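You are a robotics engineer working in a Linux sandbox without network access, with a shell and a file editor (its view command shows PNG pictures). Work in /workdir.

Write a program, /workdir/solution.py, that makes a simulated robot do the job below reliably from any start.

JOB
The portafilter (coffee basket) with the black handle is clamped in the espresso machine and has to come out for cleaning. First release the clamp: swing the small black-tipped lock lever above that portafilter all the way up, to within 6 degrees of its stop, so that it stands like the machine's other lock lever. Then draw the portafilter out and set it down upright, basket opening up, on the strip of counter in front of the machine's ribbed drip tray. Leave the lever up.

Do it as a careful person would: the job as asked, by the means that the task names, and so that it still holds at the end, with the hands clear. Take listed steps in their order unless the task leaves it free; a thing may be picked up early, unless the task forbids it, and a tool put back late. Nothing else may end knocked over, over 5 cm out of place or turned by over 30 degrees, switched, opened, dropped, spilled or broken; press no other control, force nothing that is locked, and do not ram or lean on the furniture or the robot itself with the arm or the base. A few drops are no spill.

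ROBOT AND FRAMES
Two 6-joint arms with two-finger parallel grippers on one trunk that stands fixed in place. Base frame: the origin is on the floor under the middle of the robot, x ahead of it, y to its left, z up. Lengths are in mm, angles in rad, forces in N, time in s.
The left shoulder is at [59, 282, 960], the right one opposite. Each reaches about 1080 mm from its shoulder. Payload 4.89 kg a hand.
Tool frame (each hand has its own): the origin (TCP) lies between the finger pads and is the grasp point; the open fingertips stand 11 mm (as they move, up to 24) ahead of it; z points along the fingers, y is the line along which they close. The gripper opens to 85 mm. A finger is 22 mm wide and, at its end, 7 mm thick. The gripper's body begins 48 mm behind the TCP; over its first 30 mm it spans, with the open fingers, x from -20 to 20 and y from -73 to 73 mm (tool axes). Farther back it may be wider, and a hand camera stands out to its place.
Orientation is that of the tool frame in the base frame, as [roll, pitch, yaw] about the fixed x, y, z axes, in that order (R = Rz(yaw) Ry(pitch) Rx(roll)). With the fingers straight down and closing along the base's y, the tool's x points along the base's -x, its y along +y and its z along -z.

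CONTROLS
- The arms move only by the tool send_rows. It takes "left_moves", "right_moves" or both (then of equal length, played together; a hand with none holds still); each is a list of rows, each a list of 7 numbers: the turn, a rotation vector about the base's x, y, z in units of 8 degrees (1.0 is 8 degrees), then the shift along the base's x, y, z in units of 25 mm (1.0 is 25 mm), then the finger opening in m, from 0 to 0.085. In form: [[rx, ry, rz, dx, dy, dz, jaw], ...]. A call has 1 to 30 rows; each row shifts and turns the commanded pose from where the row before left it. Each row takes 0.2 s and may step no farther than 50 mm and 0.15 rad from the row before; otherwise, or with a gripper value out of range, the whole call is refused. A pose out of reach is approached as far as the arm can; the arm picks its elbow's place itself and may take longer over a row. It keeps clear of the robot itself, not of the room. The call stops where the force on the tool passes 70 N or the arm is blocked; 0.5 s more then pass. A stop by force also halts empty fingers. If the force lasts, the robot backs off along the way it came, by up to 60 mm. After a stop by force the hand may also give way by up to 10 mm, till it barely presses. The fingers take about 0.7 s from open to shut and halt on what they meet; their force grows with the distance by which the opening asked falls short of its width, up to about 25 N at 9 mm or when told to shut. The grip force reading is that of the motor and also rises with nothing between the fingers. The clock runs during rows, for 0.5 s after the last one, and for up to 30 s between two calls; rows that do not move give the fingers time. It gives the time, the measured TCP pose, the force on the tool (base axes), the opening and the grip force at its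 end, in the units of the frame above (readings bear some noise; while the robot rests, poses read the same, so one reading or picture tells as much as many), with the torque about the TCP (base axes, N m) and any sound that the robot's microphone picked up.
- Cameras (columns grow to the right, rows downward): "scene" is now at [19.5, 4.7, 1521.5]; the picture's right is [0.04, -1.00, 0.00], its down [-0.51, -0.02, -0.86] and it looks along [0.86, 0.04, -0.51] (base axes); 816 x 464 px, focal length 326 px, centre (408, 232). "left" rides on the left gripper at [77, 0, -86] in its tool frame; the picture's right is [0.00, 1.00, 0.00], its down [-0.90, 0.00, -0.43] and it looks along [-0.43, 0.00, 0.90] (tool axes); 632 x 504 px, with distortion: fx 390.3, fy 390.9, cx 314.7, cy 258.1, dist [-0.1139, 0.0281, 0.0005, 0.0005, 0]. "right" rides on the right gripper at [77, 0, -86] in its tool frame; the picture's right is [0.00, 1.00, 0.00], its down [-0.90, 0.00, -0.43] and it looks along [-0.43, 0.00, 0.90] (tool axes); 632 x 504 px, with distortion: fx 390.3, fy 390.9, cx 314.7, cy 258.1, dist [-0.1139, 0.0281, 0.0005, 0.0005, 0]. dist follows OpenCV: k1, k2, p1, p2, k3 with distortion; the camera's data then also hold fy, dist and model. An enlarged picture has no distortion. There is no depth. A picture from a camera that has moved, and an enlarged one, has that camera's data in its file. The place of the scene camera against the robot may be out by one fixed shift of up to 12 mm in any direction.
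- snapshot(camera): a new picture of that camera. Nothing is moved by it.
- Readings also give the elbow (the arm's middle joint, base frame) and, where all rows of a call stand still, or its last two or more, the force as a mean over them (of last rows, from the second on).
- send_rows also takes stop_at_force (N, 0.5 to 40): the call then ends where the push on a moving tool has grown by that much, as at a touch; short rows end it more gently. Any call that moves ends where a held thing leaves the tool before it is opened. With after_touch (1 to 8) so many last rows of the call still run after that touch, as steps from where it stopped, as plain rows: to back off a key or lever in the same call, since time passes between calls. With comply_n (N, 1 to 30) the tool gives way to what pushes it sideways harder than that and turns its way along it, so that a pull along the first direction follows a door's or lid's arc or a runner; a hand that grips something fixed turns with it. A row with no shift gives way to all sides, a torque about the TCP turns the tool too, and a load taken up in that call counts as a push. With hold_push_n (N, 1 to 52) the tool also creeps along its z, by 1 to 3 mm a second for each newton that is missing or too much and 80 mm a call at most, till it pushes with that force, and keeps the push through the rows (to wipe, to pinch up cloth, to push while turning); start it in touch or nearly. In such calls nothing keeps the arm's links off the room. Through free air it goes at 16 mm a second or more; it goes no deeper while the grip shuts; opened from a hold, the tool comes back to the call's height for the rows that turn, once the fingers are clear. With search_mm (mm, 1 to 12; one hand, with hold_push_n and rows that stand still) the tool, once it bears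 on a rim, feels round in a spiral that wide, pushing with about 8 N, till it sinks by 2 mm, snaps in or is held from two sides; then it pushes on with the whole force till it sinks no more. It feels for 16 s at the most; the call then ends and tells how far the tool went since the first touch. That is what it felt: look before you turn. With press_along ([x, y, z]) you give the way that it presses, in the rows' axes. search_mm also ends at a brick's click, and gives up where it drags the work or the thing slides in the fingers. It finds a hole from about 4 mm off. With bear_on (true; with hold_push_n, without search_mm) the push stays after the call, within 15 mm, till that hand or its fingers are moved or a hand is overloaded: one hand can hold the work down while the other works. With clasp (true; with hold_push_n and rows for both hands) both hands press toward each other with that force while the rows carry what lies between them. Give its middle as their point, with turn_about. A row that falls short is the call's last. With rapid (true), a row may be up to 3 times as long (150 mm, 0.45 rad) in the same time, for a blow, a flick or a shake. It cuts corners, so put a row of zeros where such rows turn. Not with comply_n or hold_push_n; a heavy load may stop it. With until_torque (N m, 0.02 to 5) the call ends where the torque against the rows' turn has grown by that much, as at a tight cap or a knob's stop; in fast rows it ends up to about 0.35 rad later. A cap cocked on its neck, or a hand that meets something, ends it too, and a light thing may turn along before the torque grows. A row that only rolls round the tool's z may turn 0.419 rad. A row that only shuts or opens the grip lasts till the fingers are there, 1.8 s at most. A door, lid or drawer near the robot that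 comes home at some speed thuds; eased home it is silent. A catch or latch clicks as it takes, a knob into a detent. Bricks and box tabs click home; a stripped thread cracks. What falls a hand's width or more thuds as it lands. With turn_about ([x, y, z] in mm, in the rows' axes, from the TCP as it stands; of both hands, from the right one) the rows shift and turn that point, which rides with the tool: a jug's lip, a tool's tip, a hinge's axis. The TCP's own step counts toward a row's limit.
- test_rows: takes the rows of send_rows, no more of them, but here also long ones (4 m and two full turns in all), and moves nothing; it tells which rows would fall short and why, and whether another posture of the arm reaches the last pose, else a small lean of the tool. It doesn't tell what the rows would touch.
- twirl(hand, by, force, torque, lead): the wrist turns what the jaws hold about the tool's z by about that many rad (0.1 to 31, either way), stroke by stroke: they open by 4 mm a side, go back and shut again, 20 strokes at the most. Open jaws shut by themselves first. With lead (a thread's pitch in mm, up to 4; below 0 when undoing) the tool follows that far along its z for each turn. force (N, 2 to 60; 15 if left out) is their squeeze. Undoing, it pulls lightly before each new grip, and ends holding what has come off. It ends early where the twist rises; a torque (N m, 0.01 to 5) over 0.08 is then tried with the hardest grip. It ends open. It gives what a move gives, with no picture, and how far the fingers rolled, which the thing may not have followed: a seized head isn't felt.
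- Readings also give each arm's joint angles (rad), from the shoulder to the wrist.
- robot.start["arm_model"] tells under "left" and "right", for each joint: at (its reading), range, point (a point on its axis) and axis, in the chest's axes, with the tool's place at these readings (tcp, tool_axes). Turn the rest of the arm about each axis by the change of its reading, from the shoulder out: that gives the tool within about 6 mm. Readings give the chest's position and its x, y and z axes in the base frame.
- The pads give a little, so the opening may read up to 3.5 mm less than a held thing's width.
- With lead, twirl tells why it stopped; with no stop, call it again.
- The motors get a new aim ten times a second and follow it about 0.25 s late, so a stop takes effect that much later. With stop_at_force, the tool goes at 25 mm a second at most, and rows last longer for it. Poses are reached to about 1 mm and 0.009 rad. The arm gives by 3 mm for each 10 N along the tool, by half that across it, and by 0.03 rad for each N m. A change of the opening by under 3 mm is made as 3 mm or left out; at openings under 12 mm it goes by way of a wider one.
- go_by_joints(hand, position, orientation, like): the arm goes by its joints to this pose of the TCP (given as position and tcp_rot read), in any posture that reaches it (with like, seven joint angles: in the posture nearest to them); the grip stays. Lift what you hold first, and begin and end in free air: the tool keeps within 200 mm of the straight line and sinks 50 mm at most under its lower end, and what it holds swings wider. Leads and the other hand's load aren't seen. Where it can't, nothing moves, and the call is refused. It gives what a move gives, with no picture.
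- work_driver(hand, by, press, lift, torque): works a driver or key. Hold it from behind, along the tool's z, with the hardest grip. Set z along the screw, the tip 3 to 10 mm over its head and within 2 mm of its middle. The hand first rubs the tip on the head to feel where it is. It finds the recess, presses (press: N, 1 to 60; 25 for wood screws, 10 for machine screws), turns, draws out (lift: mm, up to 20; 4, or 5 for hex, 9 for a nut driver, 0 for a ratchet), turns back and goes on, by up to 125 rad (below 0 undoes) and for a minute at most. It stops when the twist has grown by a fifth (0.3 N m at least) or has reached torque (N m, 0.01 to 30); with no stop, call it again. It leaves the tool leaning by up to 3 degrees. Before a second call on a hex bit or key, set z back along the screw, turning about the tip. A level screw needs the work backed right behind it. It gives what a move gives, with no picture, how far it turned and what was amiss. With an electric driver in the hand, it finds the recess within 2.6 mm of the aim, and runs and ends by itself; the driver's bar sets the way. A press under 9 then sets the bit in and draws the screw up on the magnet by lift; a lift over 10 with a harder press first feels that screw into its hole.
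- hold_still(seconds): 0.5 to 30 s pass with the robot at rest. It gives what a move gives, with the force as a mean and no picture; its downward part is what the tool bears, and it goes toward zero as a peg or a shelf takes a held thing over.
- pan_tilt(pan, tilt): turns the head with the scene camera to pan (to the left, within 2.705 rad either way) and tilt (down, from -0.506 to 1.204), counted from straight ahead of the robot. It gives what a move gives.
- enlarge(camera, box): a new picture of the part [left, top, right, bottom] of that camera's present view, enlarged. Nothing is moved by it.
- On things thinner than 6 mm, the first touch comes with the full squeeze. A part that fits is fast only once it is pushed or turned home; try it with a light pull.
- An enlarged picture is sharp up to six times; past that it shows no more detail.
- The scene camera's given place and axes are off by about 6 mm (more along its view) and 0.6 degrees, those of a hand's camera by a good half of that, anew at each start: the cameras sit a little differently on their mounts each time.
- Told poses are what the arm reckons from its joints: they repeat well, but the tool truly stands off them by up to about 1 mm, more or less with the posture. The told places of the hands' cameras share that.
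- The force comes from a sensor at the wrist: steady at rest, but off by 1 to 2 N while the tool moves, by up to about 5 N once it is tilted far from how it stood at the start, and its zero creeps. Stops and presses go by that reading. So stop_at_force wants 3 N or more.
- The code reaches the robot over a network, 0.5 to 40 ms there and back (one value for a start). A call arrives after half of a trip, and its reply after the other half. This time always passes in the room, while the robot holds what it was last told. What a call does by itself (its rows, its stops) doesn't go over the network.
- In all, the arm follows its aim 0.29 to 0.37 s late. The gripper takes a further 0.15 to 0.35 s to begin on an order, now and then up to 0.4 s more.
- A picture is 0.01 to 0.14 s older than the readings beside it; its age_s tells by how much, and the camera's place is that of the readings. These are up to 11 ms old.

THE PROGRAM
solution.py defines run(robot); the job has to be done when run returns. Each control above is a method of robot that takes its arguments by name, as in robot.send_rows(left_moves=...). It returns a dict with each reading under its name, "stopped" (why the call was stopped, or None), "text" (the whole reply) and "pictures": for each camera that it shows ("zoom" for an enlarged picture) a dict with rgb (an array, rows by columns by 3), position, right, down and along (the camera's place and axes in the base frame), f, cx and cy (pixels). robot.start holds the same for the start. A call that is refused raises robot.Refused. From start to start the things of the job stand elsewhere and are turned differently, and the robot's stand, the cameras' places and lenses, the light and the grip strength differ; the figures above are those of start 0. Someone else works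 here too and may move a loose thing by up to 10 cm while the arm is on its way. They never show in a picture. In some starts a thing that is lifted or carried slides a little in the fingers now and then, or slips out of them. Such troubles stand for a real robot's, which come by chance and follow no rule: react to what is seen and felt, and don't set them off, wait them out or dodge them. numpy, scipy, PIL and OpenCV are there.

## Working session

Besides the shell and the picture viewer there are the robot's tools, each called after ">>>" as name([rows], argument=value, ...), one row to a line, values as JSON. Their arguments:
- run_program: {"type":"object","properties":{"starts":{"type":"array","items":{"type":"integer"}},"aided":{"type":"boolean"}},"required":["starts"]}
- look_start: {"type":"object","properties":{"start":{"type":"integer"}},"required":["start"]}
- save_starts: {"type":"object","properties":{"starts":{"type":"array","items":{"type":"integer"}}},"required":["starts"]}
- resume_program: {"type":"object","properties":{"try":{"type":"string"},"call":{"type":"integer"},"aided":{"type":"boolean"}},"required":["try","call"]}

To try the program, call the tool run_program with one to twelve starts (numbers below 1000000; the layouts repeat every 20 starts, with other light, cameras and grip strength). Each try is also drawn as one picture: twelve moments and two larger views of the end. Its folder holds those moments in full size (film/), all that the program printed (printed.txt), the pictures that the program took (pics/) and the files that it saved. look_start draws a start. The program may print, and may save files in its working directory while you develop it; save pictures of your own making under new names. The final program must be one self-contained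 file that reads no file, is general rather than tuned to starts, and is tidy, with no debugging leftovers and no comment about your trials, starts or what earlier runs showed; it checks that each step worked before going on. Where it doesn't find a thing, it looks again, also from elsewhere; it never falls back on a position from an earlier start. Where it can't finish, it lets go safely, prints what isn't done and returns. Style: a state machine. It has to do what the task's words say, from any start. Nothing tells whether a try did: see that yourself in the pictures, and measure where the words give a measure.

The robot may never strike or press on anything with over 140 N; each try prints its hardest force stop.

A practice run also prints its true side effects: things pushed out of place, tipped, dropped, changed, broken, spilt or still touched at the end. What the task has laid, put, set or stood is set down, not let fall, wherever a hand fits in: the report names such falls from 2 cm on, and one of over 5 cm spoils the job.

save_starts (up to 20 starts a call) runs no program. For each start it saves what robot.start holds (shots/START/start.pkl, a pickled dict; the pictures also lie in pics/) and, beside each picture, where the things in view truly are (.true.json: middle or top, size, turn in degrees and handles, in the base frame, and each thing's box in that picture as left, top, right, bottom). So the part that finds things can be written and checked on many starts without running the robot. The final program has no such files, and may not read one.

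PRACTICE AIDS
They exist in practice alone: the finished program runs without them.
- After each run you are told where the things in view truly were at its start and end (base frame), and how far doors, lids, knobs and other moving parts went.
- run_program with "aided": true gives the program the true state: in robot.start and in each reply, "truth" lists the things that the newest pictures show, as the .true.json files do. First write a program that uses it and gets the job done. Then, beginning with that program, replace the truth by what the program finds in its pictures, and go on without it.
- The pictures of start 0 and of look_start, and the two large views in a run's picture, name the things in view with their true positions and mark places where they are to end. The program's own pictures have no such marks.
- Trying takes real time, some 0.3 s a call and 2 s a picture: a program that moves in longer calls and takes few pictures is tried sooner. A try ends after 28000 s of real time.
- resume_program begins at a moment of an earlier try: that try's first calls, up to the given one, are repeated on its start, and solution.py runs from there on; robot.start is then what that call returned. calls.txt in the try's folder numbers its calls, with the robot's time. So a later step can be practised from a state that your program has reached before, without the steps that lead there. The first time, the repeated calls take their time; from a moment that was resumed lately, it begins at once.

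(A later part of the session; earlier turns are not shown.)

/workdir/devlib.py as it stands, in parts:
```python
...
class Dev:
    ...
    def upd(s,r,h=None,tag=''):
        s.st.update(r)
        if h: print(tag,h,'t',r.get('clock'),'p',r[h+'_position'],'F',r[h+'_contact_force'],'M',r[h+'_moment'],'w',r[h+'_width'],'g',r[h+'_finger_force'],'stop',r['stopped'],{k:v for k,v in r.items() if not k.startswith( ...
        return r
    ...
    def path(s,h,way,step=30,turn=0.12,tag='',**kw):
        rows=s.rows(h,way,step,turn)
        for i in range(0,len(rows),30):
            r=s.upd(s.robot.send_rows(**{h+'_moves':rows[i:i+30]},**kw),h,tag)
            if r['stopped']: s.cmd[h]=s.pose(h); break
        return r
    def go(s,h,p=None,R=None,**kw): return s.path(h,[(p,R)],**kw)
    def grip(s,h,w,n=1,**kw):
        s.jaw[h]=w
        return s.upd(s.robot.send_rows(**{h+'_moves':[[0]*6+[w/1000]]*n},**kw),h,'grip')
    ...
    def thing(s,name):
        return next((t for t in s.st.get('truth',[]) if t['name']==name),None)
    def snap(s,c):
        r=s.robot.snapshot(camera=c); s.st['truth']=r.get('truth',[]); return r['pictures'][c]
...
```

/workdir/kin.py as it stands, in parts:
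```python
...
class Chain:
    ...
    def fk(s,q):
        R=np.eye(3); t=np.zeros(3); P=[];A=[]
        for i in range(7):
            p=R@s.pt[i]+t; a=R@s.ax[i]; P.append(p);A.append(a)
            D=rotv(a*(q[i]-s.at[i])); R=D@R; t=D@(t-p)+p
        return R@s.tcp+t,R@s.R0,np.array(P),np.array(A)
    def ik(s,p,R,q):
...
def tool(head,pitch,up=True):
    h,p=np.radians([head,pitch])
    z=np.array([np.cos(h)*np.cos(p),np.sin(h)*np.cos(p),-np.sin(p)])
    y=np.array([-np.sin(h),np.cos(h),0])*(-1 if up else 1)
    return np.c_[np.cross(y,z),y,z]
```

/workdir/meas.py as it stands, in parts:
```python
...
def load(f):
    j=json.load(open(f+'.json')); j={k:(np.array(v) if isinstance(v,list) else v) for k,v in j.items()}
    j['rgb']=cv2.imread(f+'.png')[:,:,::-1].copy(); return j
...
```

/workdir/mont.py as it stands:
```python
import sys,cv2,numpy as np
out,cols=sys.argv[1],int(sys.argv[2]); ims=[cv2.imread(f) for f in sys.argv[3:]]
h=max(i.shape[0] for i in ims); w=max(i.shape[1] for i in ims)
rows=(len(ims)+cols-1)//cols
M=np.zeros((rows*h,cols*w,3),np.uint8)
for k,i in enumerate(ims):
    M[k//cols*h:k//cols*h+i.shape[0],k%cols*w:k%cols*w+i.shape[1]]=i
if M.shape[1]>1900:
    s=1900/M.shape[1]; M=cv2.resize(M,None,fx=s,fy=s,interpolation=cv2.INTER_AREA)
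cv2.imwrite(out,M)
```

>>> run_program(starts=[4], aided=true)

```text
start 4: the program ran to its end; ended at 47 s after 29 calls; force stops 0; side effects: portafilter black is still touched; picture: runs/006_start4/film.png
truly, at the start (base frame, mm): right group lock lever middle [627.0, -15.0, 1287.0], turned to 55.0 degrees (shut 0.0, open 55.0); black portafilter middle [681.0, -15.0, 1187.0], turned -90.0 degrees; coffee station edge top [515.0, 130.0, 980.0], turned -90.0 degrees; steam wand middle [628.0, -170.0, 1370.0], slid to 0.0 (shut 0.0, open 105.0); steam knob middle [665.0, -170.0, 1395.0], turned to 0.0 degrees (shut 0.0, open 90.0); left group lock lever middle [624.0, 235.0, 1336.0], turned to 0.0 degrees (shut 0.0, open 55.0); right flush key middle [671.0, -48.0, 1390.0], slid to -0.0 (shut 0.0, open 4.0); right long key middle [671.0, -15.0, 1390.0], slid to -0.0 (shut 0.0, open 4.0); left flush key middle [671.0, 202.0, 1390.0], slid to -0.0 (shut 0.0, open 4.0); left long key middle [671.0, 235.0, 1390.0], slid to -0.0 (shut 0.0, open 4.0); right short key middle [671.0, 18.0, 1390.0], slid to -0.0 (shut 0.0, open 4.0); left short key middle [671.0, 268.0, 1390.0], slid to -0.0 (shut 0.0, open 4.0); hot water knob middle [666.0, 390.0, 1395.0], turned to 0.0 degrees (shut 0.0, open 90.0); espresso cup middle [749.0, -105.0, 1486.0], turned 180.0 degrees; espresso cup middle [749.0, -18.0, 1486.0], turned 180.0 degrees; cappuccino cup middle [749.0, 170.0, 1491.0], turned 180.0 degrees
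truly, at the end (base frame, mm): right group lock lever middle [624.0, -15.0, 1336.0], turned to 0.0 degrees (shut 0.0, open 55.0); black portafilter middle [571.0, -15.0, 1182.0], turned -90.0 degrees; coffee station edge top [515.0, 130.0, 980.0], turned -90.0 degrees; left group lock lever middle [624.0, 235.0, 1336.0], turned to 0.0 degrees (shut 0.0, open 55.0); right group piston middle [740.0, -15.0, 1234.0], slid to 0.0 (shut 0.0, open 28.0); right long key middle [671.0, -15.0, 1390.0], slid to -0.0 (shut 0.0, open 4.0); right short key middle [671.0, 18.0, 1390.0], slid to -0.0 (shut 0.0, open 4.0); right flush key middle [671.0, -48.0, 1390.0], slid to -0.0 (shut 0.0, open 4.0); left group piston middle [740.0, 235.0, 1234.0], slid to 0.0 (shut 0.0, open 28.0); left flush key middle [671.0, 202.0, 1390.0], slid to -0.0 (shut 0.0, open 4.0); steam wand middle [628.0, -170.0, 1370.0], slid to 0.0 (shut 0.0, open 105.0); left long key middle [671.0, 235.0, 1390.0], slid to -0.0 (shut 0.0, open 4.0); left short key middle [671.0, 268.0, 1390.0], slid to -0.0 (shut 0.0, open 4.0); steel milk jug middle [509.0, -226.0, 1030.0], turned 20.0 degrees; steam knob middle [665.0, -170.0, 1395.0], turned to 0.0 degrees (shut 0.0, open 90.0); hot water knob middle [666.0, 390.0, 1395.0], turned to 0.0 degrees (shut 0.0, open 90.0)
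truly, parts that move: right group lock lever turns from 0 (shut) to 55 (open) degrees: 55 at the start, -0 to 55 on the way, 0 at the end; steam wand slides from 0 (shut) to 105 (open) mm: 0 at the start, 0 to 0 on the way, 0 at the end; steam knob turns from 0 (shut) to 90 (open) degrees: 0 at the start, 0 to 0 on the way, 0 at the end; left group lock lever turns from 0 (shut) to 55 (open) degrees: 0 at the start, 0 to 0 on the way, 0 at the end; right flush key slides from 0 (shut) to 4 (open) mm: -0 at the start, -0 to -0 on the way, -0 at the end; right long key slides from 0 (shut) to 4 (open) mm: -0 at the start, -0 to -0 on the way, -0 at the end; left flush key slides from 0 (shut) to 4 (open) mm: -0 at the start, -0 to -0 on the way, -0 at the end; left long key slides from 0 (shut) to 4 (open) mm: -0 at the start, -0 to -0 on the way, -0 at the end
'name': 'black portafilter', 'centre': [681.0, -15.0, 1187.0], 'size': [73.0, 188.0, 34.0], 'yaw': -90.0, 'tilt': 0, 'foot_top_z': [1170.0, 1203.0]}
   lever 0.0 {'name': 'black portafilter', 'centre': [681.0, -15.0, 1187.0], 'size': [73.0, 188.0, 34.0], 'yaw': -90.0, 'tilt': 0, 'foot_top_z': [1170.0, 1203.0]}
 right t 31.6 p [647.9, -14.8, 1193.2] F [-0.2, 0.9, 0.0] M [-0.08, 0.02, -0.15] w 49.9 g 0.0 stop None {} []
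grip right t 33.1 p [647.7, -14.9, 1193.5] F [-1.2, 0.4, 1.4] M [-0.01, -0.02, -0.14] w 25.3 g 26.6 stop None {} []
 right t 34.1 p [647.6, -14.9, 1193.4] F [-1.5, 1.1, 1.2] M [0.03, -0.02, -0.05] w 25.3 g 26.6 stop None {} []
   lever 0.0 {'name': 'black portafilter', 'centre': [681.0, -14.0, 1187.0], 'size': [73.0, 188.0, 34.0], 'yaw': -90.0, 'tilt': 0, 'foot_top_z': [1170.0, 1204.0]}
   lever 0.0 {'name': 'black portafilter', 'centre': [681.0, -14.0, 1187.0], 'size': [73.0, 188.0, 34.0], 'yaw': -90.0, 'tilt': 0, 'foot_top_z': [1170.0, 1204.0]}
 right t 36.3 p [617.9, -14.9, 1193.4] F [1.3, 0.7, 0.9] M [-0.1, 0.12, -0.19] w 25.3 g 26.4 stop None {} []
   lever 0.0 {'name': 'black portafilter', 'centre': [651.0, -15.0, 1187.0], 'size': [73.0, 188.0, 34.0], 'yaw': -90.0, 'tilt': 0, 'foot_top_z': [1170.0, 1204.0]}
 right t 38.2 p [587.9, -14.8, 1193.3] F [1.3, 1.0, 0.3] M [0.0, 0.08, -0.09] w 25.3 g 26.1 stop None {} []
   lever 0.0 {'name': 'black portafilter', 'centre': [621.0, -15.0, 1186.0], 'size': [73.0, 188.0, 34.0], 'yaw': -90.0, 'tilt': 0, 'foot_top_z': [1169.0, 1204.0]}
 right t 41.9 p [538.2, -15.0, 1193.3] F [0.5, 0.7, 0.4] M [-0.06, 0.48, -0.12] w 25.3 g 25.8 stop None {} []
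   lever 0.0 {'name': 'black portafilter', 'centre': [571.0, -15.0, 1182.0], 'size': [73.0, 188.0, 34.0], 'yaw': -90.0, 'tilt': 4, 'foot_top_z': [1158.0, 1206.0]}
   lever 0.0 {'name': 'black portafilter', 'centre': [571.0, -15.0, 1182.0], 'size': [73.0, 188.0, 34.0], 'yaw': -90.0, 'tilt': 4, 'foot_top_z': [1158.0, 1206.0]}
 right t 43.5 p [538.2, -15.0, 1193.3] F [0.6, 0.7, 0.1] M [-0.07, 0.45, -0.12] w 25.3 g 26.5 stop None {} []
   lever 0.0 {'name': 'black portafilter', 'centre': [571.0, -15.0, 1182.0], 'size': [73.0, 188.0, 34.0], 'yaw': -90.0, 'tilt': 4, 'foot_top_z': [1158.0, 1206.0]}
 right t 47.1 p [538.2, -15.0, 1193.3] F [0.5, 0.7, 0.1] M [-0.06, 0.44, -0.11] w 25.3 g 25.9 stop None {} []
   lever 0.0 {'name': 'black portafilter', 'centre': [571.0, -15.0, 1182.0], 'size': [73.0, 188.0, 34.0], 'yaw': -90.0, 'tilt': 4, 'foot_top_z': [1158.0, 1206.0]}
```

```bash
cd /workdir; cut -c1-330 runs/006_start4/printed.txt | head -12; cat runs/006_start4/calls.txt | tr '\n' ';'; L=$(ls runs/006_start4/pics/*.png | grep -v /000_); python3 mont.py v/a.png 3 $(echo "$L" | sed -n '1,6p;8,10p')
```

```text
 left t 2.3 p [299.5, 399.5, 1400.0] F [0.4, 0.5, -1.0] M [-0.08, 0.04, 0.01] w 85.1 g 0.0 stop None {} []
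 right t 4.8 p [300.1, -329.4, 1330.2] F [0.3, 0.9, 0.0] M [-0.14, 0.06, 0.02] w 85.1 g 0.1 stop None {} []
joints right t 9.8 p [419.6, -100.2, 1249.7] F [-0.1, 1.0, 0.8] M [-0.07, 0.15, -0.19] w 85.1 g 0.0 stop None {} []
   q [0.695, -0.23, 0.0, 1.759, -0.244, -2.082, 0.099]
 right t 12.7 p [600.5, -15.5, 1235.3] F [-0.2, 1.1, 0.1] M [-0.04, 0.05, -0.22] w 0.0 g 21.0 stop None {} []
 left t 16.0 p [502.3, 185.3, 1204.9] F [-1.1, 1.6, 1.4] M [0.0, 0.03, 0.02] w 85.1 g 0.1 stop None {} []
 right t 21.1 p [594.4, -15.4, 1319.9] F [0.3, 1.3, -2.3] M [-0.03, 0.11, -0.22] w 0.0 g 16.8 stop stopped in row 23 (right hand): the force on the tool changed by as much as was asked; the commanded pose now lies on the row's line, as far along as the tool got {} []
   lever -0.0 {'name': 'black portafilter', 'centre': [681.0, -15.0, 1187.0], 'size': [73.0, 188.0, 34.0], 'yaw': -90.0, 'tilt': 0, 'foot_top_z': [1170.0, 1203.0]}
 right t 23.4 p [503.7, -15.7, 1294.9] F [0.2, 0.8, 0.7] M [-0.02, 0.15, -0.19] w 0.0 g 21.6 stop None {} []
 right t 24.9 p [528.3, -14.6, 1193.3] F [0.3, 0.7, 0.2] M [-0.05, 0.09, -0.11] w 49.9 g 0.1 stop None {} []
   lever 0.0 {'name': 'black portafilter', 'centre': [681.0, -15.0, 1187.0], 'size': [73.0, 188.0, 34.0], 'yaw': -90.0, 'tilt': 0, 'foot_top_z': [1170.0, 1203.0]}
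 right t 30.5 p [648.0, -14.9, 1193.2] F [-0.3, 0.7, -0.1] M [-0.07, 0.0, -0.13] w 49.9 g 0.1 stop None {} []
1 2.3 s send_rows;2 4.8 s send_rows;3 9.8 s go_by_joints;4 12.7 s send_rows;5 16.0 s send_rows;6 21.1 s send_rows;7 21.1 s snapshot;8 23.4 s send_rows;9 24.9 s send_rows;10 25.0 s snapshot;11 30.5 s send_rows;12 30.5 s snapshot;13 30.6 s snapshot;14 31.6 s hold_still;15 33.1 s send_rows;16 34.1 s hold_still;17 34.1 s snapshot;18 34.2 s snapshot;19 36.3 s send_rows;20 36.3 s snapshot;21 38.2 s send_rows;22 38.3 s snapshot;23 41.9 s send_rows;24 41.9 s snapshot;25 42.0 s snapshot;26 43.5 s hold_still;27 43.5 s snapshot;28 47.1 s hold_still;29 47.1 s snapshot;
```

View /workdir/v/a.png

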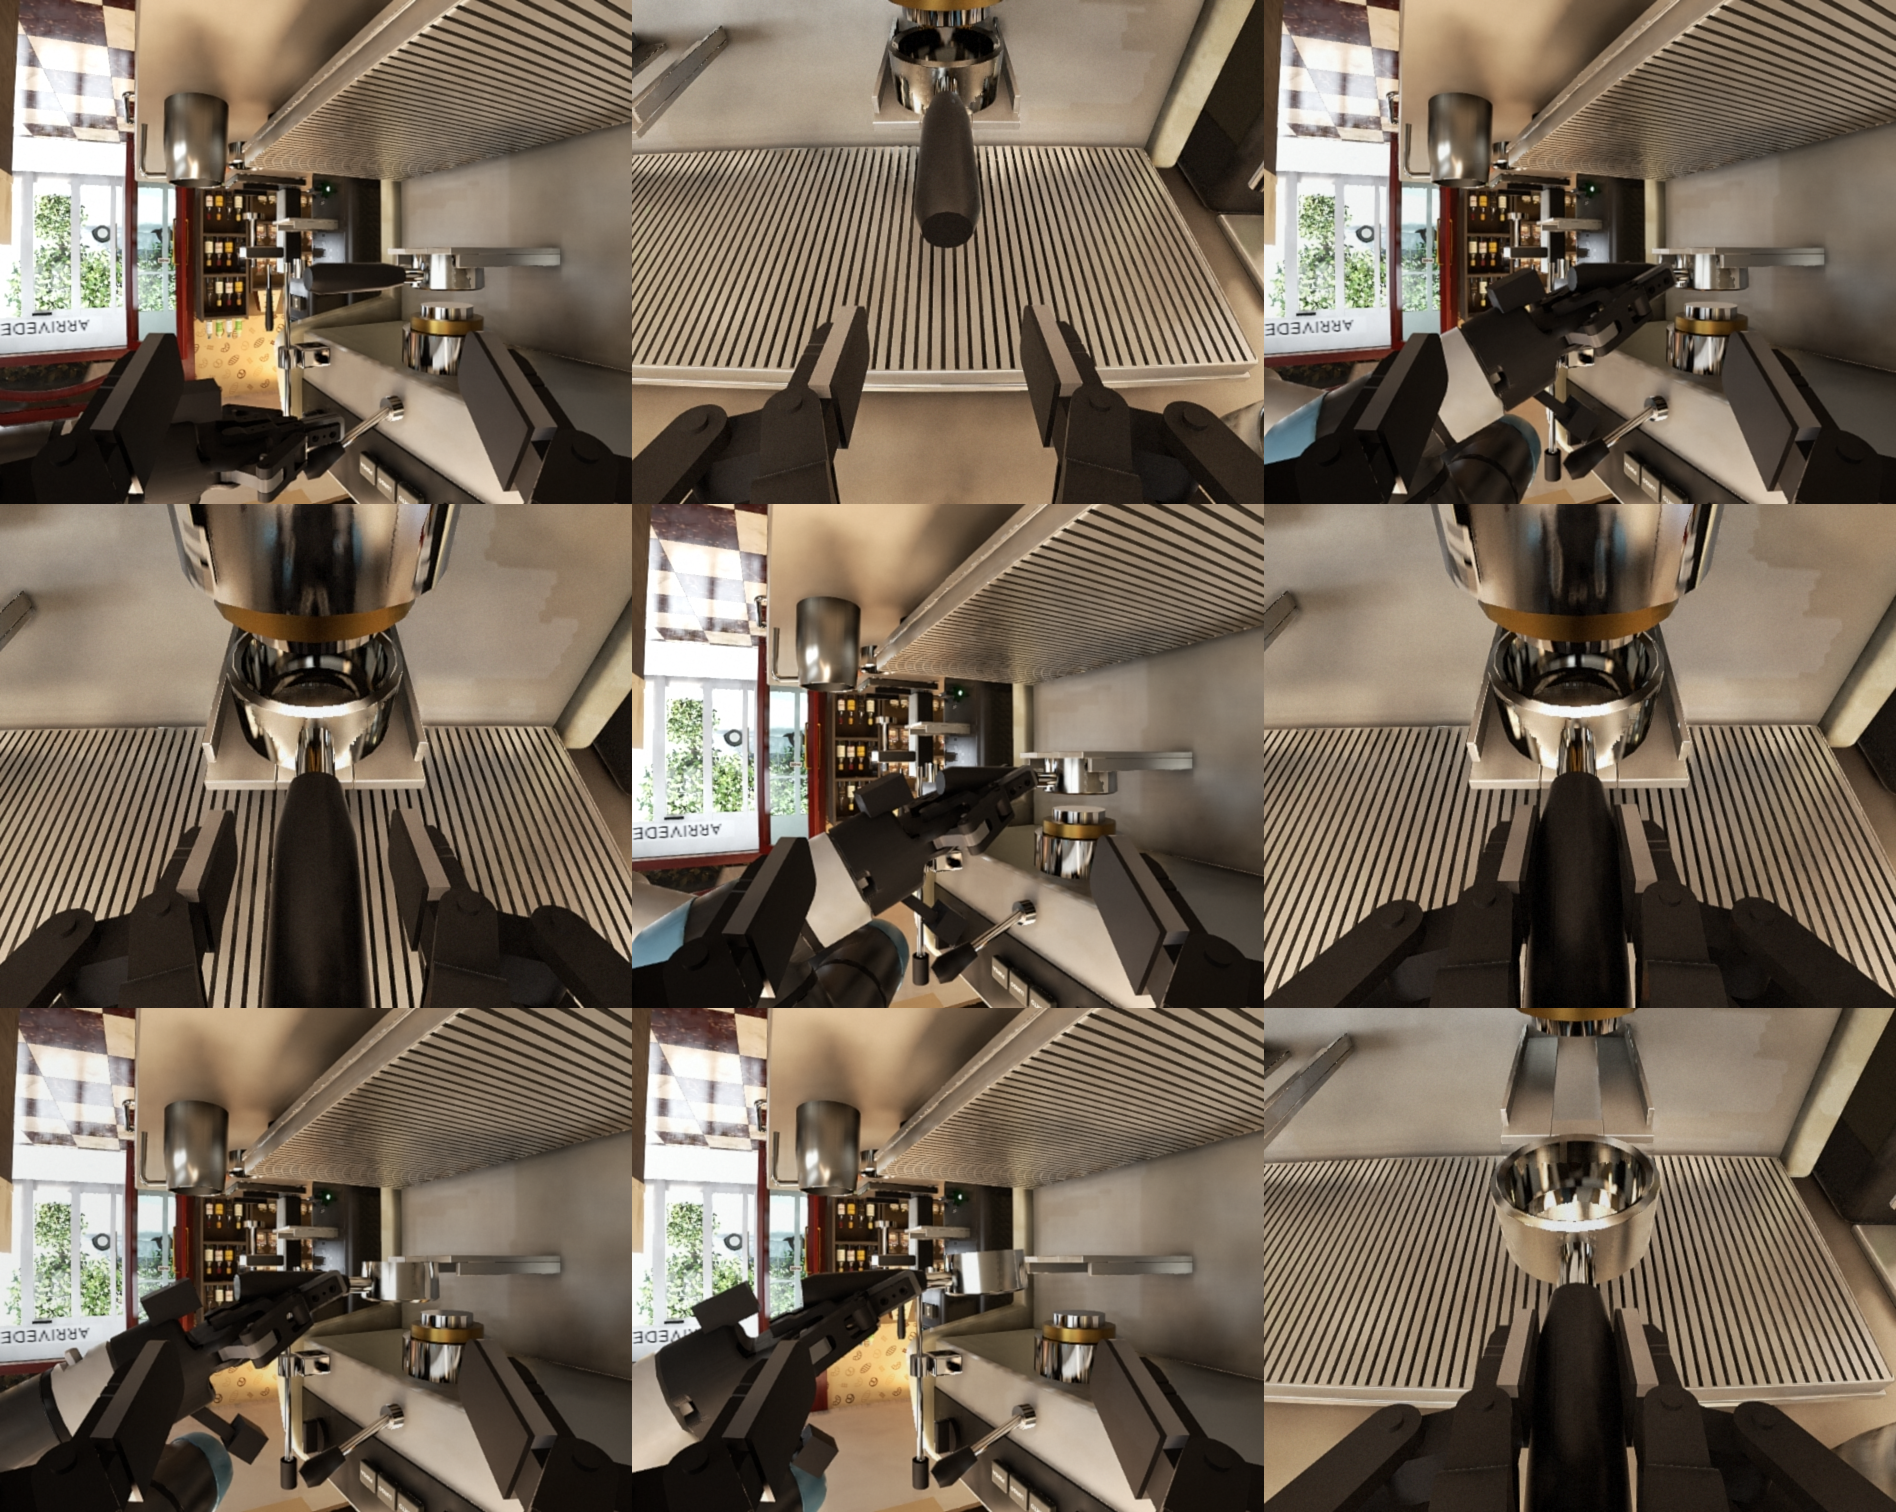

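```bash
cd /workdir; cat > solution.py <<'EOF'
import sys; sys.path.insert(0,'/workdir')
from devlib import *
def run(robot):
    d=Dev(robot); d.jaw['right']=0
    piv=np.array([673,-15,1315.])
    def show(c='left'):
        d.snap(c); t=d.thing('black portafilter'); print('   ',t and (t['centre'],t['yaw'],t['tilt'],t['foot_top_z']))
    d.go('left',[330,520,1250],tool(-55,60,False))
    d.go('right',[525,0,1110],tool(10,25),step=12); show()
    d.upd(robot.hold_still(seconds=0.5),'right')
    d.go('right',[505,170,1100],tool(80,25),step=15,turn=0.08); show(); show('right')
    print(d.st['right_joint angles'])
    d.go('right',[505,170,1035],step=10); show()
    d.upd(robot.hold_still(seconds=0.5),'right')
    for z in range(1020,996,-3):
        r=d.go('right',[505,170,z],step=3,stop_at_force=12); show()
        if r['stopped'] or r['right_contact_force'][2]>8: break
    d.grip('right',45); show()
    p,R=d.cmd['right']
    d.go('right',p-60*R[:,2]+[0,0,40],step=8); show(); show('right'); show('scene')
EOF
```

```text
(no output)
```

>>> resume_program(try="006_start4", call=28, aided=true)

```text
start 4: the program ran to its end; ended at 75 s after 32 calls; force stops 0; side effects: none; picture: runs/007_start4/film.png
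truly, at the start (base frame, mm): right group lock lever middle [627.0, -15.0, 1287.0], turned to 55.0 degrees (shut 0.0, open 55.0); black portafilter middle [681.0, -15.0, 1187.0], turned -90.0 degrees; coffee station edge top [515.0, 130.0, 980.0], turned -90.0 degrees; steam wand middle [628.0, -170.0, 1370.0], slid to 0.0 (shut 0.0, open 105.0); steam knob middle [665.0, -170.0, 1395.0], turned to 0.0 degrees (shut 0.0, open 90.0); left group lock lever middle [624.0, 235.0, 1336.0], turned to 0.0 degrees (shut 0.0, open 55.0); right flush key middle [671.0, -48.0, 1390.0], slid to -0.0 (shut 0.0, open 4.0); right long key middle [671.0, -15.0, 1390.0], slid to -0.0 (shut 0.0, open 4.0); left flush key middle [671.0, 202.0, 1390.0], slid to -0.0 (shut 0.0, open 4.0); left long key middle [671.0, 235.0, 1390.0], slid to -0.0 (shut 0.0, open 4.0); right short key middle [671.0, 18.0, 1390.0], slid to -0.0 (shut 0.0, open 4.0); left short key middle [671.0, 268.0, 1390.0], slid to -0.0 (shut 0.0, open 4.0); hot water knob middle [666.0, 390.0, 1395.0], turned to 0.0 degrees (shut 0.0, open 90.0); espresso cup middle [749.0, -105.0, 1486.0], turned 180.0 degrees; espresso cup middle [749.0, -18.0, 1486.0], turned 180.0 degrees; cappuccino cup middle [749.0, 170.0, 1491.0], turned 180.0 degrees
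truly, at the end (base frame, mm): right group lock lever middle [624.0, -15.0, 1336.0], turned to 0.0 degrees (shut 0.0, open 55.0); black portafilter middle [514.0, 202.0, 997.0], turned -14.0 degrees; coffee station edge top [515.0, 130.0, 980.0], turned -90.0 degrees; left group piston middle [740.0, 235.0, 1234.0], slid to 0.0 (shut 0.0, open 28.0); left group lock lever middle [624.0, 235.0, 1336.0], turned to 0.0 degrees (shut 0.0, open 55.0); right group piston middle [740.0, -15.0, 1234.0], slid to 0.0 (shut 0.0, open 28.0); steel milk jug middle [509.0, -226.0, 1030.0], turned 20.0 degrees; left flush key middle [671.0, 202.0, 1390.0], slid to -0.0 (shut 0.0, open 4.0); right short key middle [671.0, 18.0, 1390.0], slid to -0.0 (shut 0.0, open 4.0); hot water knob middle [666.0, 390.0, 1395.0], turned to 0.0 degrees (shut 0.0, open 90.0); left long key middle [671.0, 235.0, 1390.0], slid to -0.0 (shut 0.0, open 4.0); right long key middle [671.0, -15.0, 1390.0], slid to -0.0 (shut 0.0, open 4.0); left short key middle [671.0, 268.0, 1390.0], slid to -0.0 (shut 0.0, open 4.0); right flush key middle [671.0, -48.0, 1390.0], slid to -0.0 (shut 0.0, open 4.0); steam wand middle [628.0, -170.0, 1370.0], slid to 0.0 (shut 0.0, open 105.0)
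truly, parts that move: right group lock lever turns from 0 (shut) to 55 (open) degrees: 55 at the start, -0 to 55 on the way, 0 at the end; steam wand slides from 0 (shut) to 105 (open) mm: 0 at the start, 0 to 0 on the way, 0 at the end; steam knob turns from 0 (shut) to 90 (open) degrees: 0 at the start, 0 to 0 on the way, 0 at the end; left group lock lever turns from 0 (shut) to 55 (open) degrees: 0 at the start, 0 to 0 on the way, 0 at the end; right flush key slides from 0 (shut) to 4 (open) mm: -0 at the start, -0 to -0 on the way, -0 at the end; right long key slides from 0 (shut) to 4 (open) mm: -0 at the start, -0 to -0 on the way, -0 at the end; left flush key slides from 0 (shut) to 4 (open) mm: -0 at the start, -0 to -0 on the way, -0 at the end; left long key slides from 0 (shut) to 4 (open) mm: -0 at the start, -0 to -0 on the way, -0 at the end
 far': 1} []
    ([512.0, 194.0, 1089.0], -14.0, 5, [1063.0, 1115.0])
    ([512.0, 194.0, 1089.0], -14.0, 5, [1063.0, 1115.0])
[0.506, 0.469, 0.0, 1.229, -0.494, -0.853, -0.449]
 right t 60.0 p [505.1, 169.1, 1034.7] F [-1.2, 0.5, 0.1] M [-0.39, 0.03, -0.18] w 25.3 g 26.2 stop None {'the right forearm leant on something, up to 9 N': '', 'stops so far': 1} []
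    ([513.0, 201.0, 1022.0], -14.0, 6, [995.0, 1049.0])
 right t 61.1 p [505.1, 169.1, 1034.7] F [-1.0, 0.6, 0.4] M [-0.42, 0.04, -0.15] w 25.3 g 26.9 stop None {'stops so far': 1} []
 right t 62.8 p [505.7, 168.9, 1020.0] F [-1.6, 0.5, 0.5] M [-0.44, -0.01, -0.24] w 25.3 g 26.7 stop None {'stops so far': 1} []
    ([514.0, 201.0, 1006.0], -14.0, 6, [979.0, 1034.0])
 right t 64.6 p [505.7, 168.3, 1016.8] F [-2.1, 0.3, 0.4] M [-0.01, -0.07, -0.29] w 24.8 g 26.9 stop None {'stops so far': 1} []
    ([514.0, 200.0, 1004.0], -14.0, 5, [979.0, 1029.0])
 right t 65.5 p [505.5, 169.2, 1013.4] F [-1.5, -0.2, 0.1] M [0.06, -0.03, -0.23] w 24.8 g 26.7 stop None {'stops so far': 1} []
    ([514.0, 201.0, 1002.0], -14.0, 4, [979.0, 1025.0])
 right t 66.5 p [505.5, 168.8, 1010.3] F [-1.7, -0.1, 0.8] M [-0.04, 0.04, -0.23] w 24.8 g 26.7 stop None {'stops so far': 1} []
    ([514.0, 201.0, 1000.0], -14.0, 3, [979.0, 1020.0])
 right t 67.4 p [505.3, 168.4, 1007.4] F [-1.8, -0.9, 0.7] M [0.03, 0.06, -0.21] w 24.8 g 26.9 stop None {'stops so far': 1} []
    ([514.0, 201.0, 998.0], -14.0, 3, [980.0, 1017.0])
 right t 68.4 p [504.9, 168.6, 1004.9] F [-1.5, -1.1, 1.9] M [0.01, 0.06, -0.19] w 24.8 g 26.8 stop None {'stops so far': 1} []
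    ([513.0, 201.0, 997.0], -14.0, 3, [976.0, 1018.0])
 right t 69.3 p [505.4, 168.0, 1002.5] F [-2.8, -1.6, 2.6] M [-0.03, 0.11, -0.08] w 24.8 g 27.1 stop None {'stops so far': 1} []
    ([513.0, 201.0, 996.0], -14.0, 4, [972.0, 1020.0])
 right t 70.2 p [505.3, 168.0, 1002.2] F [-0.7, -1.8, 11.3] M [-0.1, 0.15, -0.08] w 24.8 g 27.1 stop None {'stops so far': 1} []
    ([513.0, 201.0, 996.0], -14.0, 5, [971.0, 1020.0])
grip right t 72.2 p [505.4, 167.9, 1002.3] F [-1.1, -0.1, 1.5] M [-0.11, -0.05, -0.18] w 45.6 g 0.1 stop None {'stops so far': 1} []
    ([514.0, 202.0, 997.0], -14.0, 0, [980.0, 1014.0])
 right t 75.2 p [491.9, 116.1, 1064.4] F [-1.1, 1.0, -0.2] M [-0.02, -0.07, -0.2] w 45.6 g 0.0 stop None {'stops so far': 1} []
    ([514.0, 202.0, 997.0], -14.0, 0, [980.0, 1013.0])
    ([514.0, 202.0, 997.0], -14.0, 0, [980.0, 1013.0])
    ([514.0, 202.0, 997.0], -14.0, 0, [980.0, 1013.0])
```

```bash
cd /workdir; cut -c1-530 runs/007_start4/printed.txt | head -8;  L=$(ls runs/007_start4/pics/*.png | grep -v /000_); python3 mont.py v/a.png 3 $(echo "$L" | sed -n '1,4p;11,16p' | head -10 | sed '5d')
```

```text
 left t 50.5 p [330.4, 519.0, 1250.5] F [-0.4, 1.2, 0.4] M [-0.12, -0.03, -0.04] w 85.1 g 0.0 stop None {} []
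 right t 52.8 p [523.9, 0.3, 1110.5] F [0.2, 0.7, 0.7] M [-0.15, 0.51, -0.12] w 25.3 g 26.1 stop None {} []
    ([557.0, 6.0, 1100.0], -80.0, 4, [1076.0, 1123.0])
 right t 53.9 p [524.3, 0.4, 1110.8] F [-0.2, 0.7, 0.4] M [-0.15, 0.43, -0.13] w 25.3 g 26.8 stop None {} []
 right t 57.8 p [504.4, 162.2, 1101.5] F [-1.3, 0.0, -0.1] M [-0.34, 0.0, -0.2] w 25.3 g 26.5 stop stopped in row 16 (right hand): the arm was blocked; the commanded pose is now the measured one {'the right forearm leant on something, up to 24 N': '', 'stops so far': 1} []
    ([512.0, 194.0, 1089.0], -14.0, 5, [1063.0, 1115.0])
    ([512.0, 194.0, 1089.0], -14.0, 5, [1063.0, 1115.0])
[0.506, 0.469, 0.0, 1.229, -0.494, -0.853, -0.449]
```

View /workdir/v/a.png

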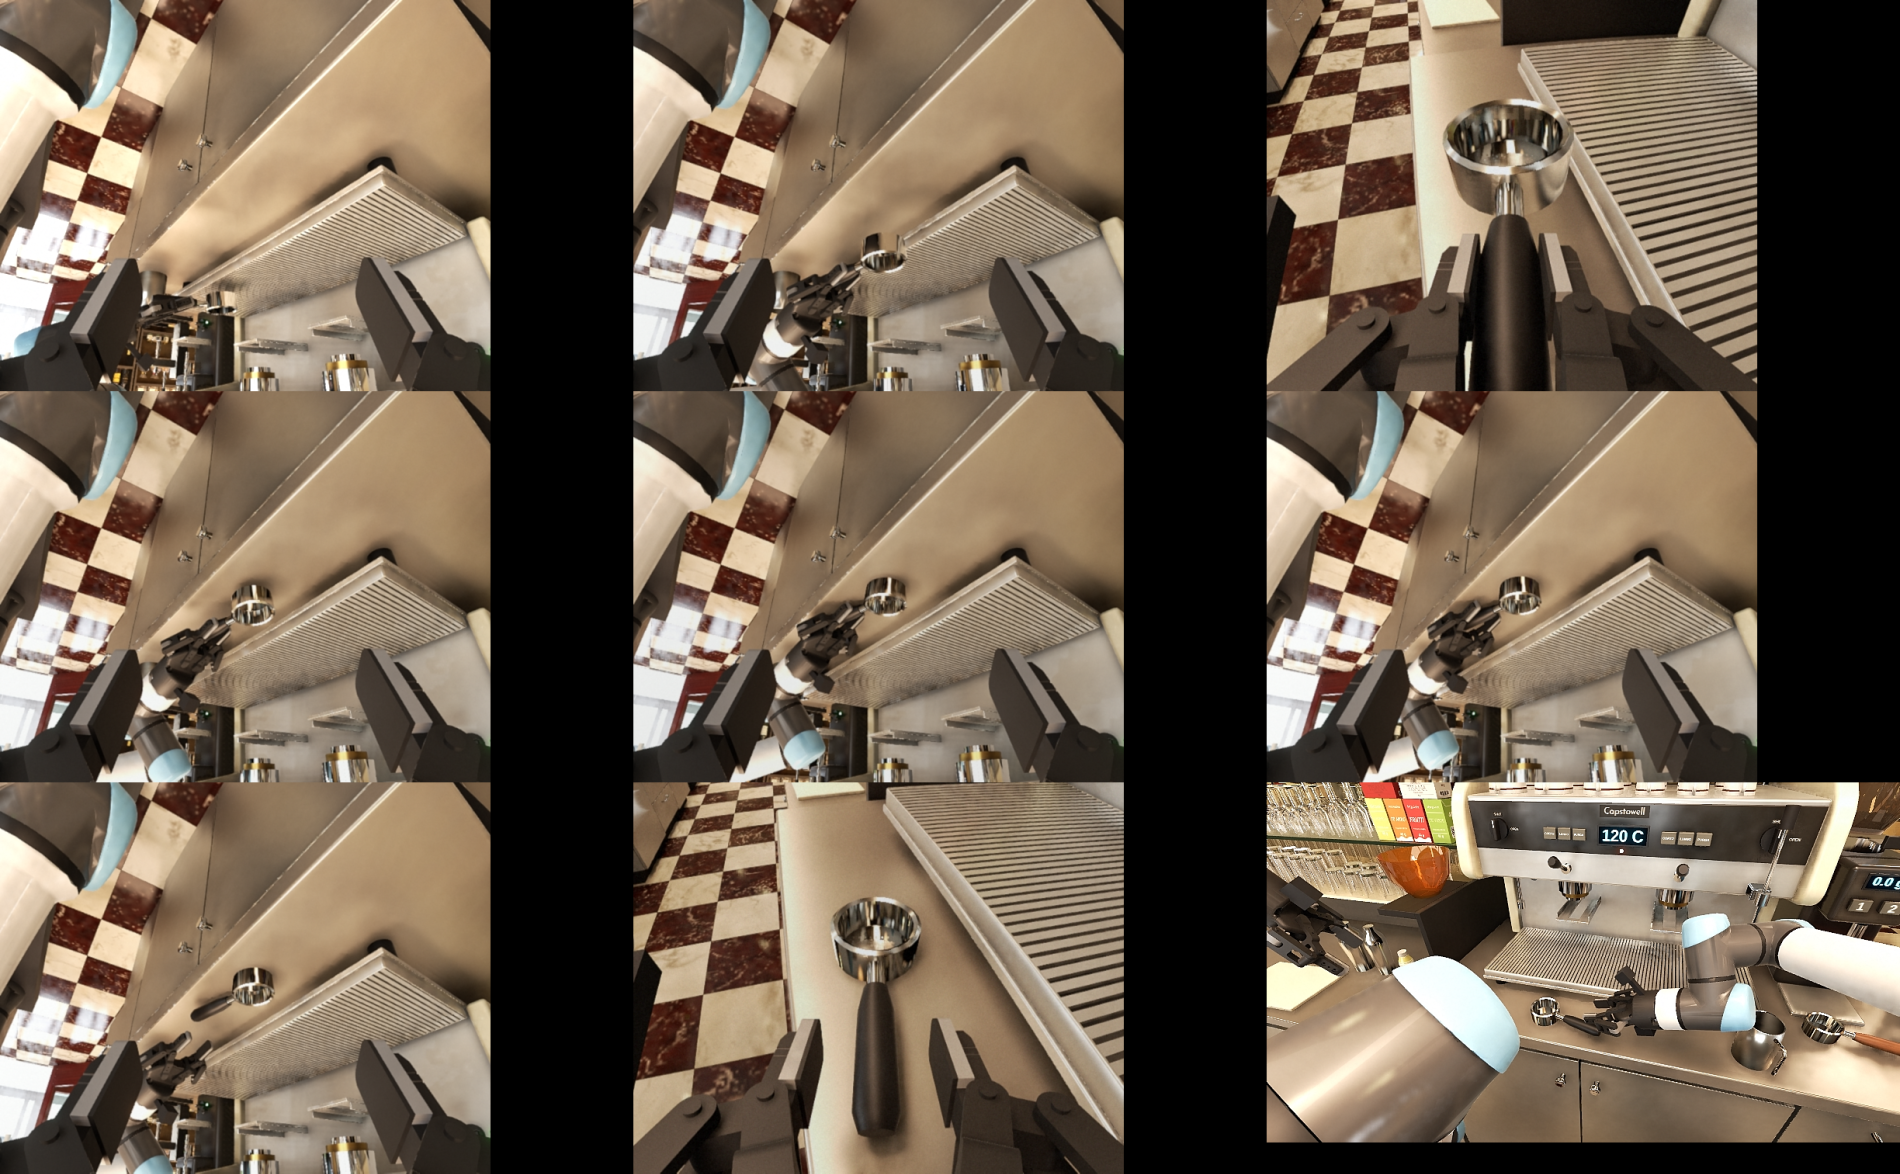

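```bash
cd /workdir; cat > clear.py <<'EOF'
from kin import *
BOX={'counter':((-223,-1100,-1315),(500,1500,-335)),'tray':((-93,-352,-335),(200,352,-265)),'head':((-18,-380,-38),(500,380,210)),
'body':((170,-380,-335),(500,380,0)),'wand':((-59,-294,-170),(0,-266,150)),'leverR':((-95,-138,-10),(0,-112,50)),'leverL':((-95,112,-10),(0,138,50)),
'grR':((18,-172,-152),(190,-78,0)),'grL':((18,78,-152),(190,172,0)),'jug':((-235,-385,-335),(-115,-288,-235))}
def balls(c,q):
    p,R,P,A=c.fk(q); z=R[:,2]; W=p-242*z
    def seg(a,b,r,n): return [(*(a+(b-a)*t),r) for t in np.linspace(0,1,n)]
    u=lambda v:v/np.linalg.norm(v)
    n=u(P[5]-P[4]); m=u(W-P[5])
    parts={'upper':seg(P[1],P[3]+131*n,60,8),'elbow':seg(P[3],P[3]+150*n,62,3),'fore':seg(P[3],P[4],45,10),'w1':seg(P[4]-25*n,P[5],45,5),'w2':seg(P[5]-25*m,W,45,5),'w3':seg(W-25*z,p-120*z,42,6)}
    return {k:np.array(v) for k,v in parts.items()}
def clear(c,q,O,k=2):
    out=[]
    for pn,B in balls(c,q).items():
        for bn,(lo,hi) in BOX.items():
            X=B[:,:3]-O; d=np.linalg.norm(np.maximum(0,np.maximum(lo-X,X-hi)),axis=1)-B[:,3]
            out.append((round(d.min()),pn,bn))
    return sorted(out)[:k]
if __name__=='__main__':
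    np.set_printoptions(precision=2,suppress=True,linewidth=200)
    s=pickle.load(open('shots/4/start.pkl','rb')); C={h:Chain(s['arm_model'][h]) for h in ('left','right')}
    print(clear(C['right'],[0.506, 0.469, 0.0, 1.229, -0.494, -0.853, -0.449],np.array([673,110,1315])))
    for h,sg in (('right',1),('left',-1)):
      c=C[h]
      poses=[('lever0',(-72,-125,-80),0,0),('lever1',(-78,-125,8),0,0),('grasp',(-25,-125,-122),0,25),('graspL',(-25,125,-122),0,25),('leverL',(-78,125,8),0,0)]
      for hd in (55,65,75,90):
        for y in (-50,50,150):
            x=-148-92*np.cos(np.radians(hd))
            poses+=[(f'set{hd},{y}',(x,sg*y,-312),sg*hd,25),(f'  above',(x,sg*y,-260),sg*hd,25)]
      for n,p,hd,pt in poses:
        res=[];qs=[]
        for O in ([623,10,1315],[623,110,1315],[723,10,1315],[723,110,1315]):
            O=np.array(O); q=c.ik(O+p,tool(hd,pt),[0.5,0.3,0,1.5,-0.5,-1.57,0]); qs.append(q)
            res+=clear(c,q,O,1)
        print(h,n,sorted(res)[:2],np.min(qs,0)[4:],np.max(qs,0)[4:])
EOF
python3 clear.py
```

```text
[(-8, 'w1', 'wand'), (10, 'fore', 'wand')]
right lever0 [(78, 'w3', 'leverR'), (78, 'w3', 'leverR')] [ 0.08 -2.3  -0.  ] [ 0.13 -2.    0.  ]
right lever1 [(61, 'w3', 'leverR'), (61, 'w3', 'leverR')] [-0.15 -2.31  0.  ] [-0.1 -2.   0. ]
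right grasp [(20, 'w1', 'leverR'), (30, 'w1', 'wand')] [-0.66 -2.14  0.16] [-0.49 -1.9   0.31]Traceback (most recent call last):
  File "/workdir/clear.py", line 34, in <module>
    res+=clear(c,q,O,1)
         ~~~~~^^^^^^^^^
  File "/workdir/clear.py", line 14, in clear
    for pn,B in balls(c,q).items():
                ~~~~~^^^^^
  File "/workdir/clear.py", line 6, in balls
    p,R,P,A=c.fk(q); z=R[:,2]; W=p-242*z
            ~~~~^^^
  File "/workdir/kin.py", line 12, in fk
    D=rotv(a*(q[i]-s.at[i])); R=D@R; t=D@(t-p)+p
              ~^^^
TypeError: 'NoneType' object is not subscriptable
```

```bash
cd /workdir; sed -i 's/-1.57,0\]); qs.append(q)/-1.57,0])\n            if q is None: res+=[(-999,"reach",str(O))]; continue\n            qs.append(q)/' clear.py; python3 clear.py
```

```text
[(-8, 'w1', 'wand'), (10, 'fore', 'wand')]
right lever0 [(78, 'w3', 'leverR'), (78, 'w3', 'leverR')] [ 0.08 -2.3  -0.  ] [ 0.13 -2.    0.  ]
right lever1 [(61, 'w3', 'leverR'), (61, 'w3', 'leverR')] [-0.15 -2.31  0.  ] [-0.1 -2.   0. ]
right grasp [(20, 'w1', 'leverR'), (30, 'w1', 'wand')] [-0.66 -2.14  0.16] [-0.49 -1.9   0.31]
right graspL [(-999, 'reach', '[ 623  110 1315]'), (-999, 'reach', '[ 723   10 1315]')] [-0.95 -2.31  0.44] [-0.95 -2.31  0.44]
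right leverL [(-999, 'reach', '[ 623  110 1315]'), (-999, 'reach', '[ 723  110 1315]')] [-0.35 -2.51  0.  ] [-0.24 -2.38  0.  ]
right set55,-50 [(42, 'w3', 'counter'), (42, 'w3', 'counter')] [-0.08 -1.2  -0.39] [ 0.02 -0.89 -0.18]
right   above [(86, 'w3', 'jug'), (86, 'w3', 'jug')] [-0.21 -1.2  -0.39] [-0.11 -0.89 -0.18]
right set55,50 [(42, 'w3', 'counter'), (42, 'w3', 'counter')] [-0.08 -1.38 -0.24] [ 0.02 -1.09 -0.09]
right   above [(90, 'w1', 'leverR'), (90, 'w3', 'counter')] [-0.2  -1.38 -0.24] [-0.11 -1.09 -0.09]
right set55,150 [(42, 'w3', 'counter'), (42, 'w3', 'counter')] [-0.17 -1.5  -0.15] [-0.   -1.26 -0.03]
right   above [(61, 'w1', 'leverR'), (67, 'w1', 'leverR')] [-0.29 -1.5  -0.15] [-0.13 -1.26 -0.03]
right set65,-50 [(20, 'w2', 'jug'), (20, 'w2', 'jug')] [-0.23 -0.95 -0.6 ] [-0.05 -0.69 -0.34]
right   above [(52, 'w2', 'jug'), (52, 'w2', 'jug')] [-0.36 -0.95 -0.6 ] [-0.19 -0.69 -0.34]
right set65,50 [(32, 'w3', 'counter'), (32, 'w3', 'counter')] [-0.15 -1.13 -0.4 ] [-0.05 -0.87 -0.22]
right   above [(50, 'w1', 'wand'), (57, 'w1', 'wand')] [-0.27 -1.13 -0.4 ] [-0.18 -0.87 -0.22]
right set65,150 [(32, 'w3', 'counter'), (32, 'w3', 'counter')] [-0.23 -1.27 -0.28] [-0.05 -1.03 -0.15]
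right   above [(28, 'w1', 'leverR'), (34, 'w1', 'leverR')] [-0.35 -1.27 -0.28] [-0.18 -1.03 -0.15]
right set75,-50 [(-9, 'w2', 'jug'), (-9, 'w2', 'jug')] [-0.47 -0.74 -0.88] [-0.19 -0.55 -0.54]
right   above [(24, 'w2', 'wand'), (27, 'w2', 'wand')] [-0.59 -0.74 -0.88] [-0.32 -0.55 -0.54]
right set75,50 [(-1, 'w1', 'wand'), (5, 'w1', 'wand')] [-0.32 -0.91 -0.6 ] [-0.15 -0.69 -0.37]
right   above [(-1, 'w1', 'wand'), (5, 'w1', 'wand')] [-0.44 -0.91 -0.6 ] [-0.27 -0.69 -0.37]
right set75,150 [(32, 'w3', 'counter'), (32, 'w3', 'counter')] [-0.35 -1.04 -0.44] [-0.15 -0.83 -0.28]
right   above [(16, 'w1', 'leverR'), (20, 'fore', 'leverR')] [-0.47 -1.04 -0.44] [-0.27 -0.83 -0.28]
right set90,-50 [(-45, 'w1', 'wand'), (-45, 'w1', 'wand')] [-1.01 -0.52 -1.45] [-0.57 -0.44 -0.97]
right   above [(-45, 'w1', 'wand'), (-45, 'w1', 'wand')] [-1.12 -0.52 -1.45] [-0.69 -0.44 -0.97]
right set90,50 [(-45, 'fore', 'wand'), (-45, 'fore', 'wand')] [-0.77 -0.63 -1.06] [-0.44 -0.49 -0.7 ]
right   above [(-45, 'fore', 'wand'), (-45, 'fore', 'wand')] [-0.88 -0.63 -1.06] [-0.56 -0.49 -0.7 ]
right set90,150 [(-18, 'w1', 'grR'), (-15, 'w1', 'grR')] [-0.7  -0.74 -0.79] [-0.44 -0.58 -0.54]
right   above [(-18, 'w1', 'grR'), (-14, 'w1', 'grR')] [-0.84 -0.74 -0.79] [-0.56 -0.58 -0.54]
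left lever0 [(78, 'w3', 'leverR'), (78, 'w3', 'leverR')] [-0.05 -2.48 -0.  ] [ 0.1  -2.22 -0.  ]
left lever1 [(61, 'w3', 'leverR'), (61, 'w3', 'leverR')] [-0.3  -2.49 -0.  ] [-0.12 -2.23 -0.  ]
left grasp [(-999, 'reach', '[ 723   10 1315]'), (-6, 'w1', 'leverR')] [-0.87 -2.29  0.27] [-0.64 -2.09  0.42]
left graspL [(31, 'w3', 'leverL'), (31, 'w3', 'leverL')] [-0.52 -1.94  0.05] [-0.44 -1.68  0.18]
left leverL [(61, 'w3', 'leverL'), (61, 'w3', 'leverL')] [-0.14 -2.07 -0.  ] [-0.1  -1.71 -0.  ]
left set55,-50 [(42, 'w3', 'counter'), (42, 'w3', 'counter')] [-0.32 -0.88 -0.83] [-0.06 -0.57 -0.39]
left   above [(90, 'w3', 'counter'), (90, 'w3', 'counter')] [-0.49 -0.88 -0.83] [-0.21 -0.57 -0.39]
left set55,50 [(42, 'w3', 'counter'), (42, 'w3', 'counter')] [-0.09 -1.15 -0.43] [ 0.02 -0.84 -0.21]
left   above [(90, 'w3', 'counter'), (90, 'w3', 'counter')] [-0.23 -1.15 -0.43] [-0.12 -0.84 -0.21]
left set55,150 [(42, 'w3', 'counter'), (42, 'w3', 'counter')] [-0.06 -1.35 -0.27] [ 0.02 -1.05 -0.11]
left   above [(70, 'w1', 'leverL'), (80, 'w1', 'leverL')] [-0.19 -1.35 -0.27] [-0.12 -1.05 -0.11]
left set65,-50 [(32, 'w3', 'counter'), (32, 'w3', 'counter')] [-0.56 -0.67 -1.19] [-0.19 -0.47 -0.62]
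left   above [(84, 'w3', 'counter'), (84, 'w3', 'counter')] [-0.71 -0.67 -1.19] [-0.34 -0.47 -0.62]
left set65,50 [(32, 'w3', 'counter'), (32, 'w3', 'counter')] [-0.26 -0.91 -0.65] [-0.06 -0.66 -0.37]
left   above [(69, 'w2', 'leverL'), (70, 'w2', 'leverL')] [-0.39 -0.91 -0.65] [-0.2  -0.66 -0.37]
left set65,150 [(32, 'w3', 'counter'), (32, 'w3', 'counter')] [-0.15 -1.1  -0.43] [-0.05 -0.84 -0.24]
left   above [(39, 'w1', 'leverL'), (49, 'w1', 'leverL')] [-0.28 -1.1  -0.43] [-0.17 -0.84 -0.24]
left set75,-50 [(12, 'w2', 'tray'), (28, 'w2', 'tray')] [-0.84 -0.53 -1.58] [-0.42 -0.44 -0.93]
left   above [(63, 'w2', 'tray'), (72, 'w2', 'head')] [-0.98 -0.53 -1.58] [-0.56 -0.44 -0.93]
left set75,50 [(32, 'w3', 'counter'), (32, 'w3', 'counter')] [-0.52 -0.7  -0.95] [-0.21 -0.52 -0.58]
left   above [(31, 'w2', 'leverL'), (32, 'w2', 'leverL')] [-0.64 -0.7  -0.95] [-0.34 -0.52 -0.58]
left set75,150 [(32, 'w3', 'counter'), (32, 'w3', 'counter')] [-0.34 -0.88 -0.65] [-0.15 -0.66 -0.4 ]
left   above [(23, 'fore', 'leverL'), (29, 'fore', 'leverL')] [-0.46 -0.88 -0.65] [-0.28 -0.66 -0.4 ]
left set90,-50 [(-44, 'w2', 'tray'), (-35, 'w2', 'tray')] [-1.35 -0.49 -2.08] [-0.92 -0.44 -1.53]
left   above [(8, 'w2', 'tray'), (17, 'w2', 'tray')] [-1.45 -0.49 -2.08] [-1.04 -0.44 -1.53]
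left set90,50 [(9, 'w2', 'grL'), (12, 'w2', 'tray')] [-1.06 -0.5  -1.54] [-0.61 -0.44 -1.04]
left   above [(-4, 'w2', 'grL'), (-4, 'w2', 'grL')] [-1.17 -0.5  -1.54] [-0.73 -0.44 -1.04]
left set90,150 [(-10, 'w1', 'grL'), (-6, 'w1', 'grL')] [-0.81 -0.61 -1.13] [-0.46 -0.48 -0.74]
left   above [(-10, 'w1', 'grL'), (-6, 'w1', 'grL')] [-0.92 -0.61 -1.13] [-0.57 -0.48 -0.74]
```

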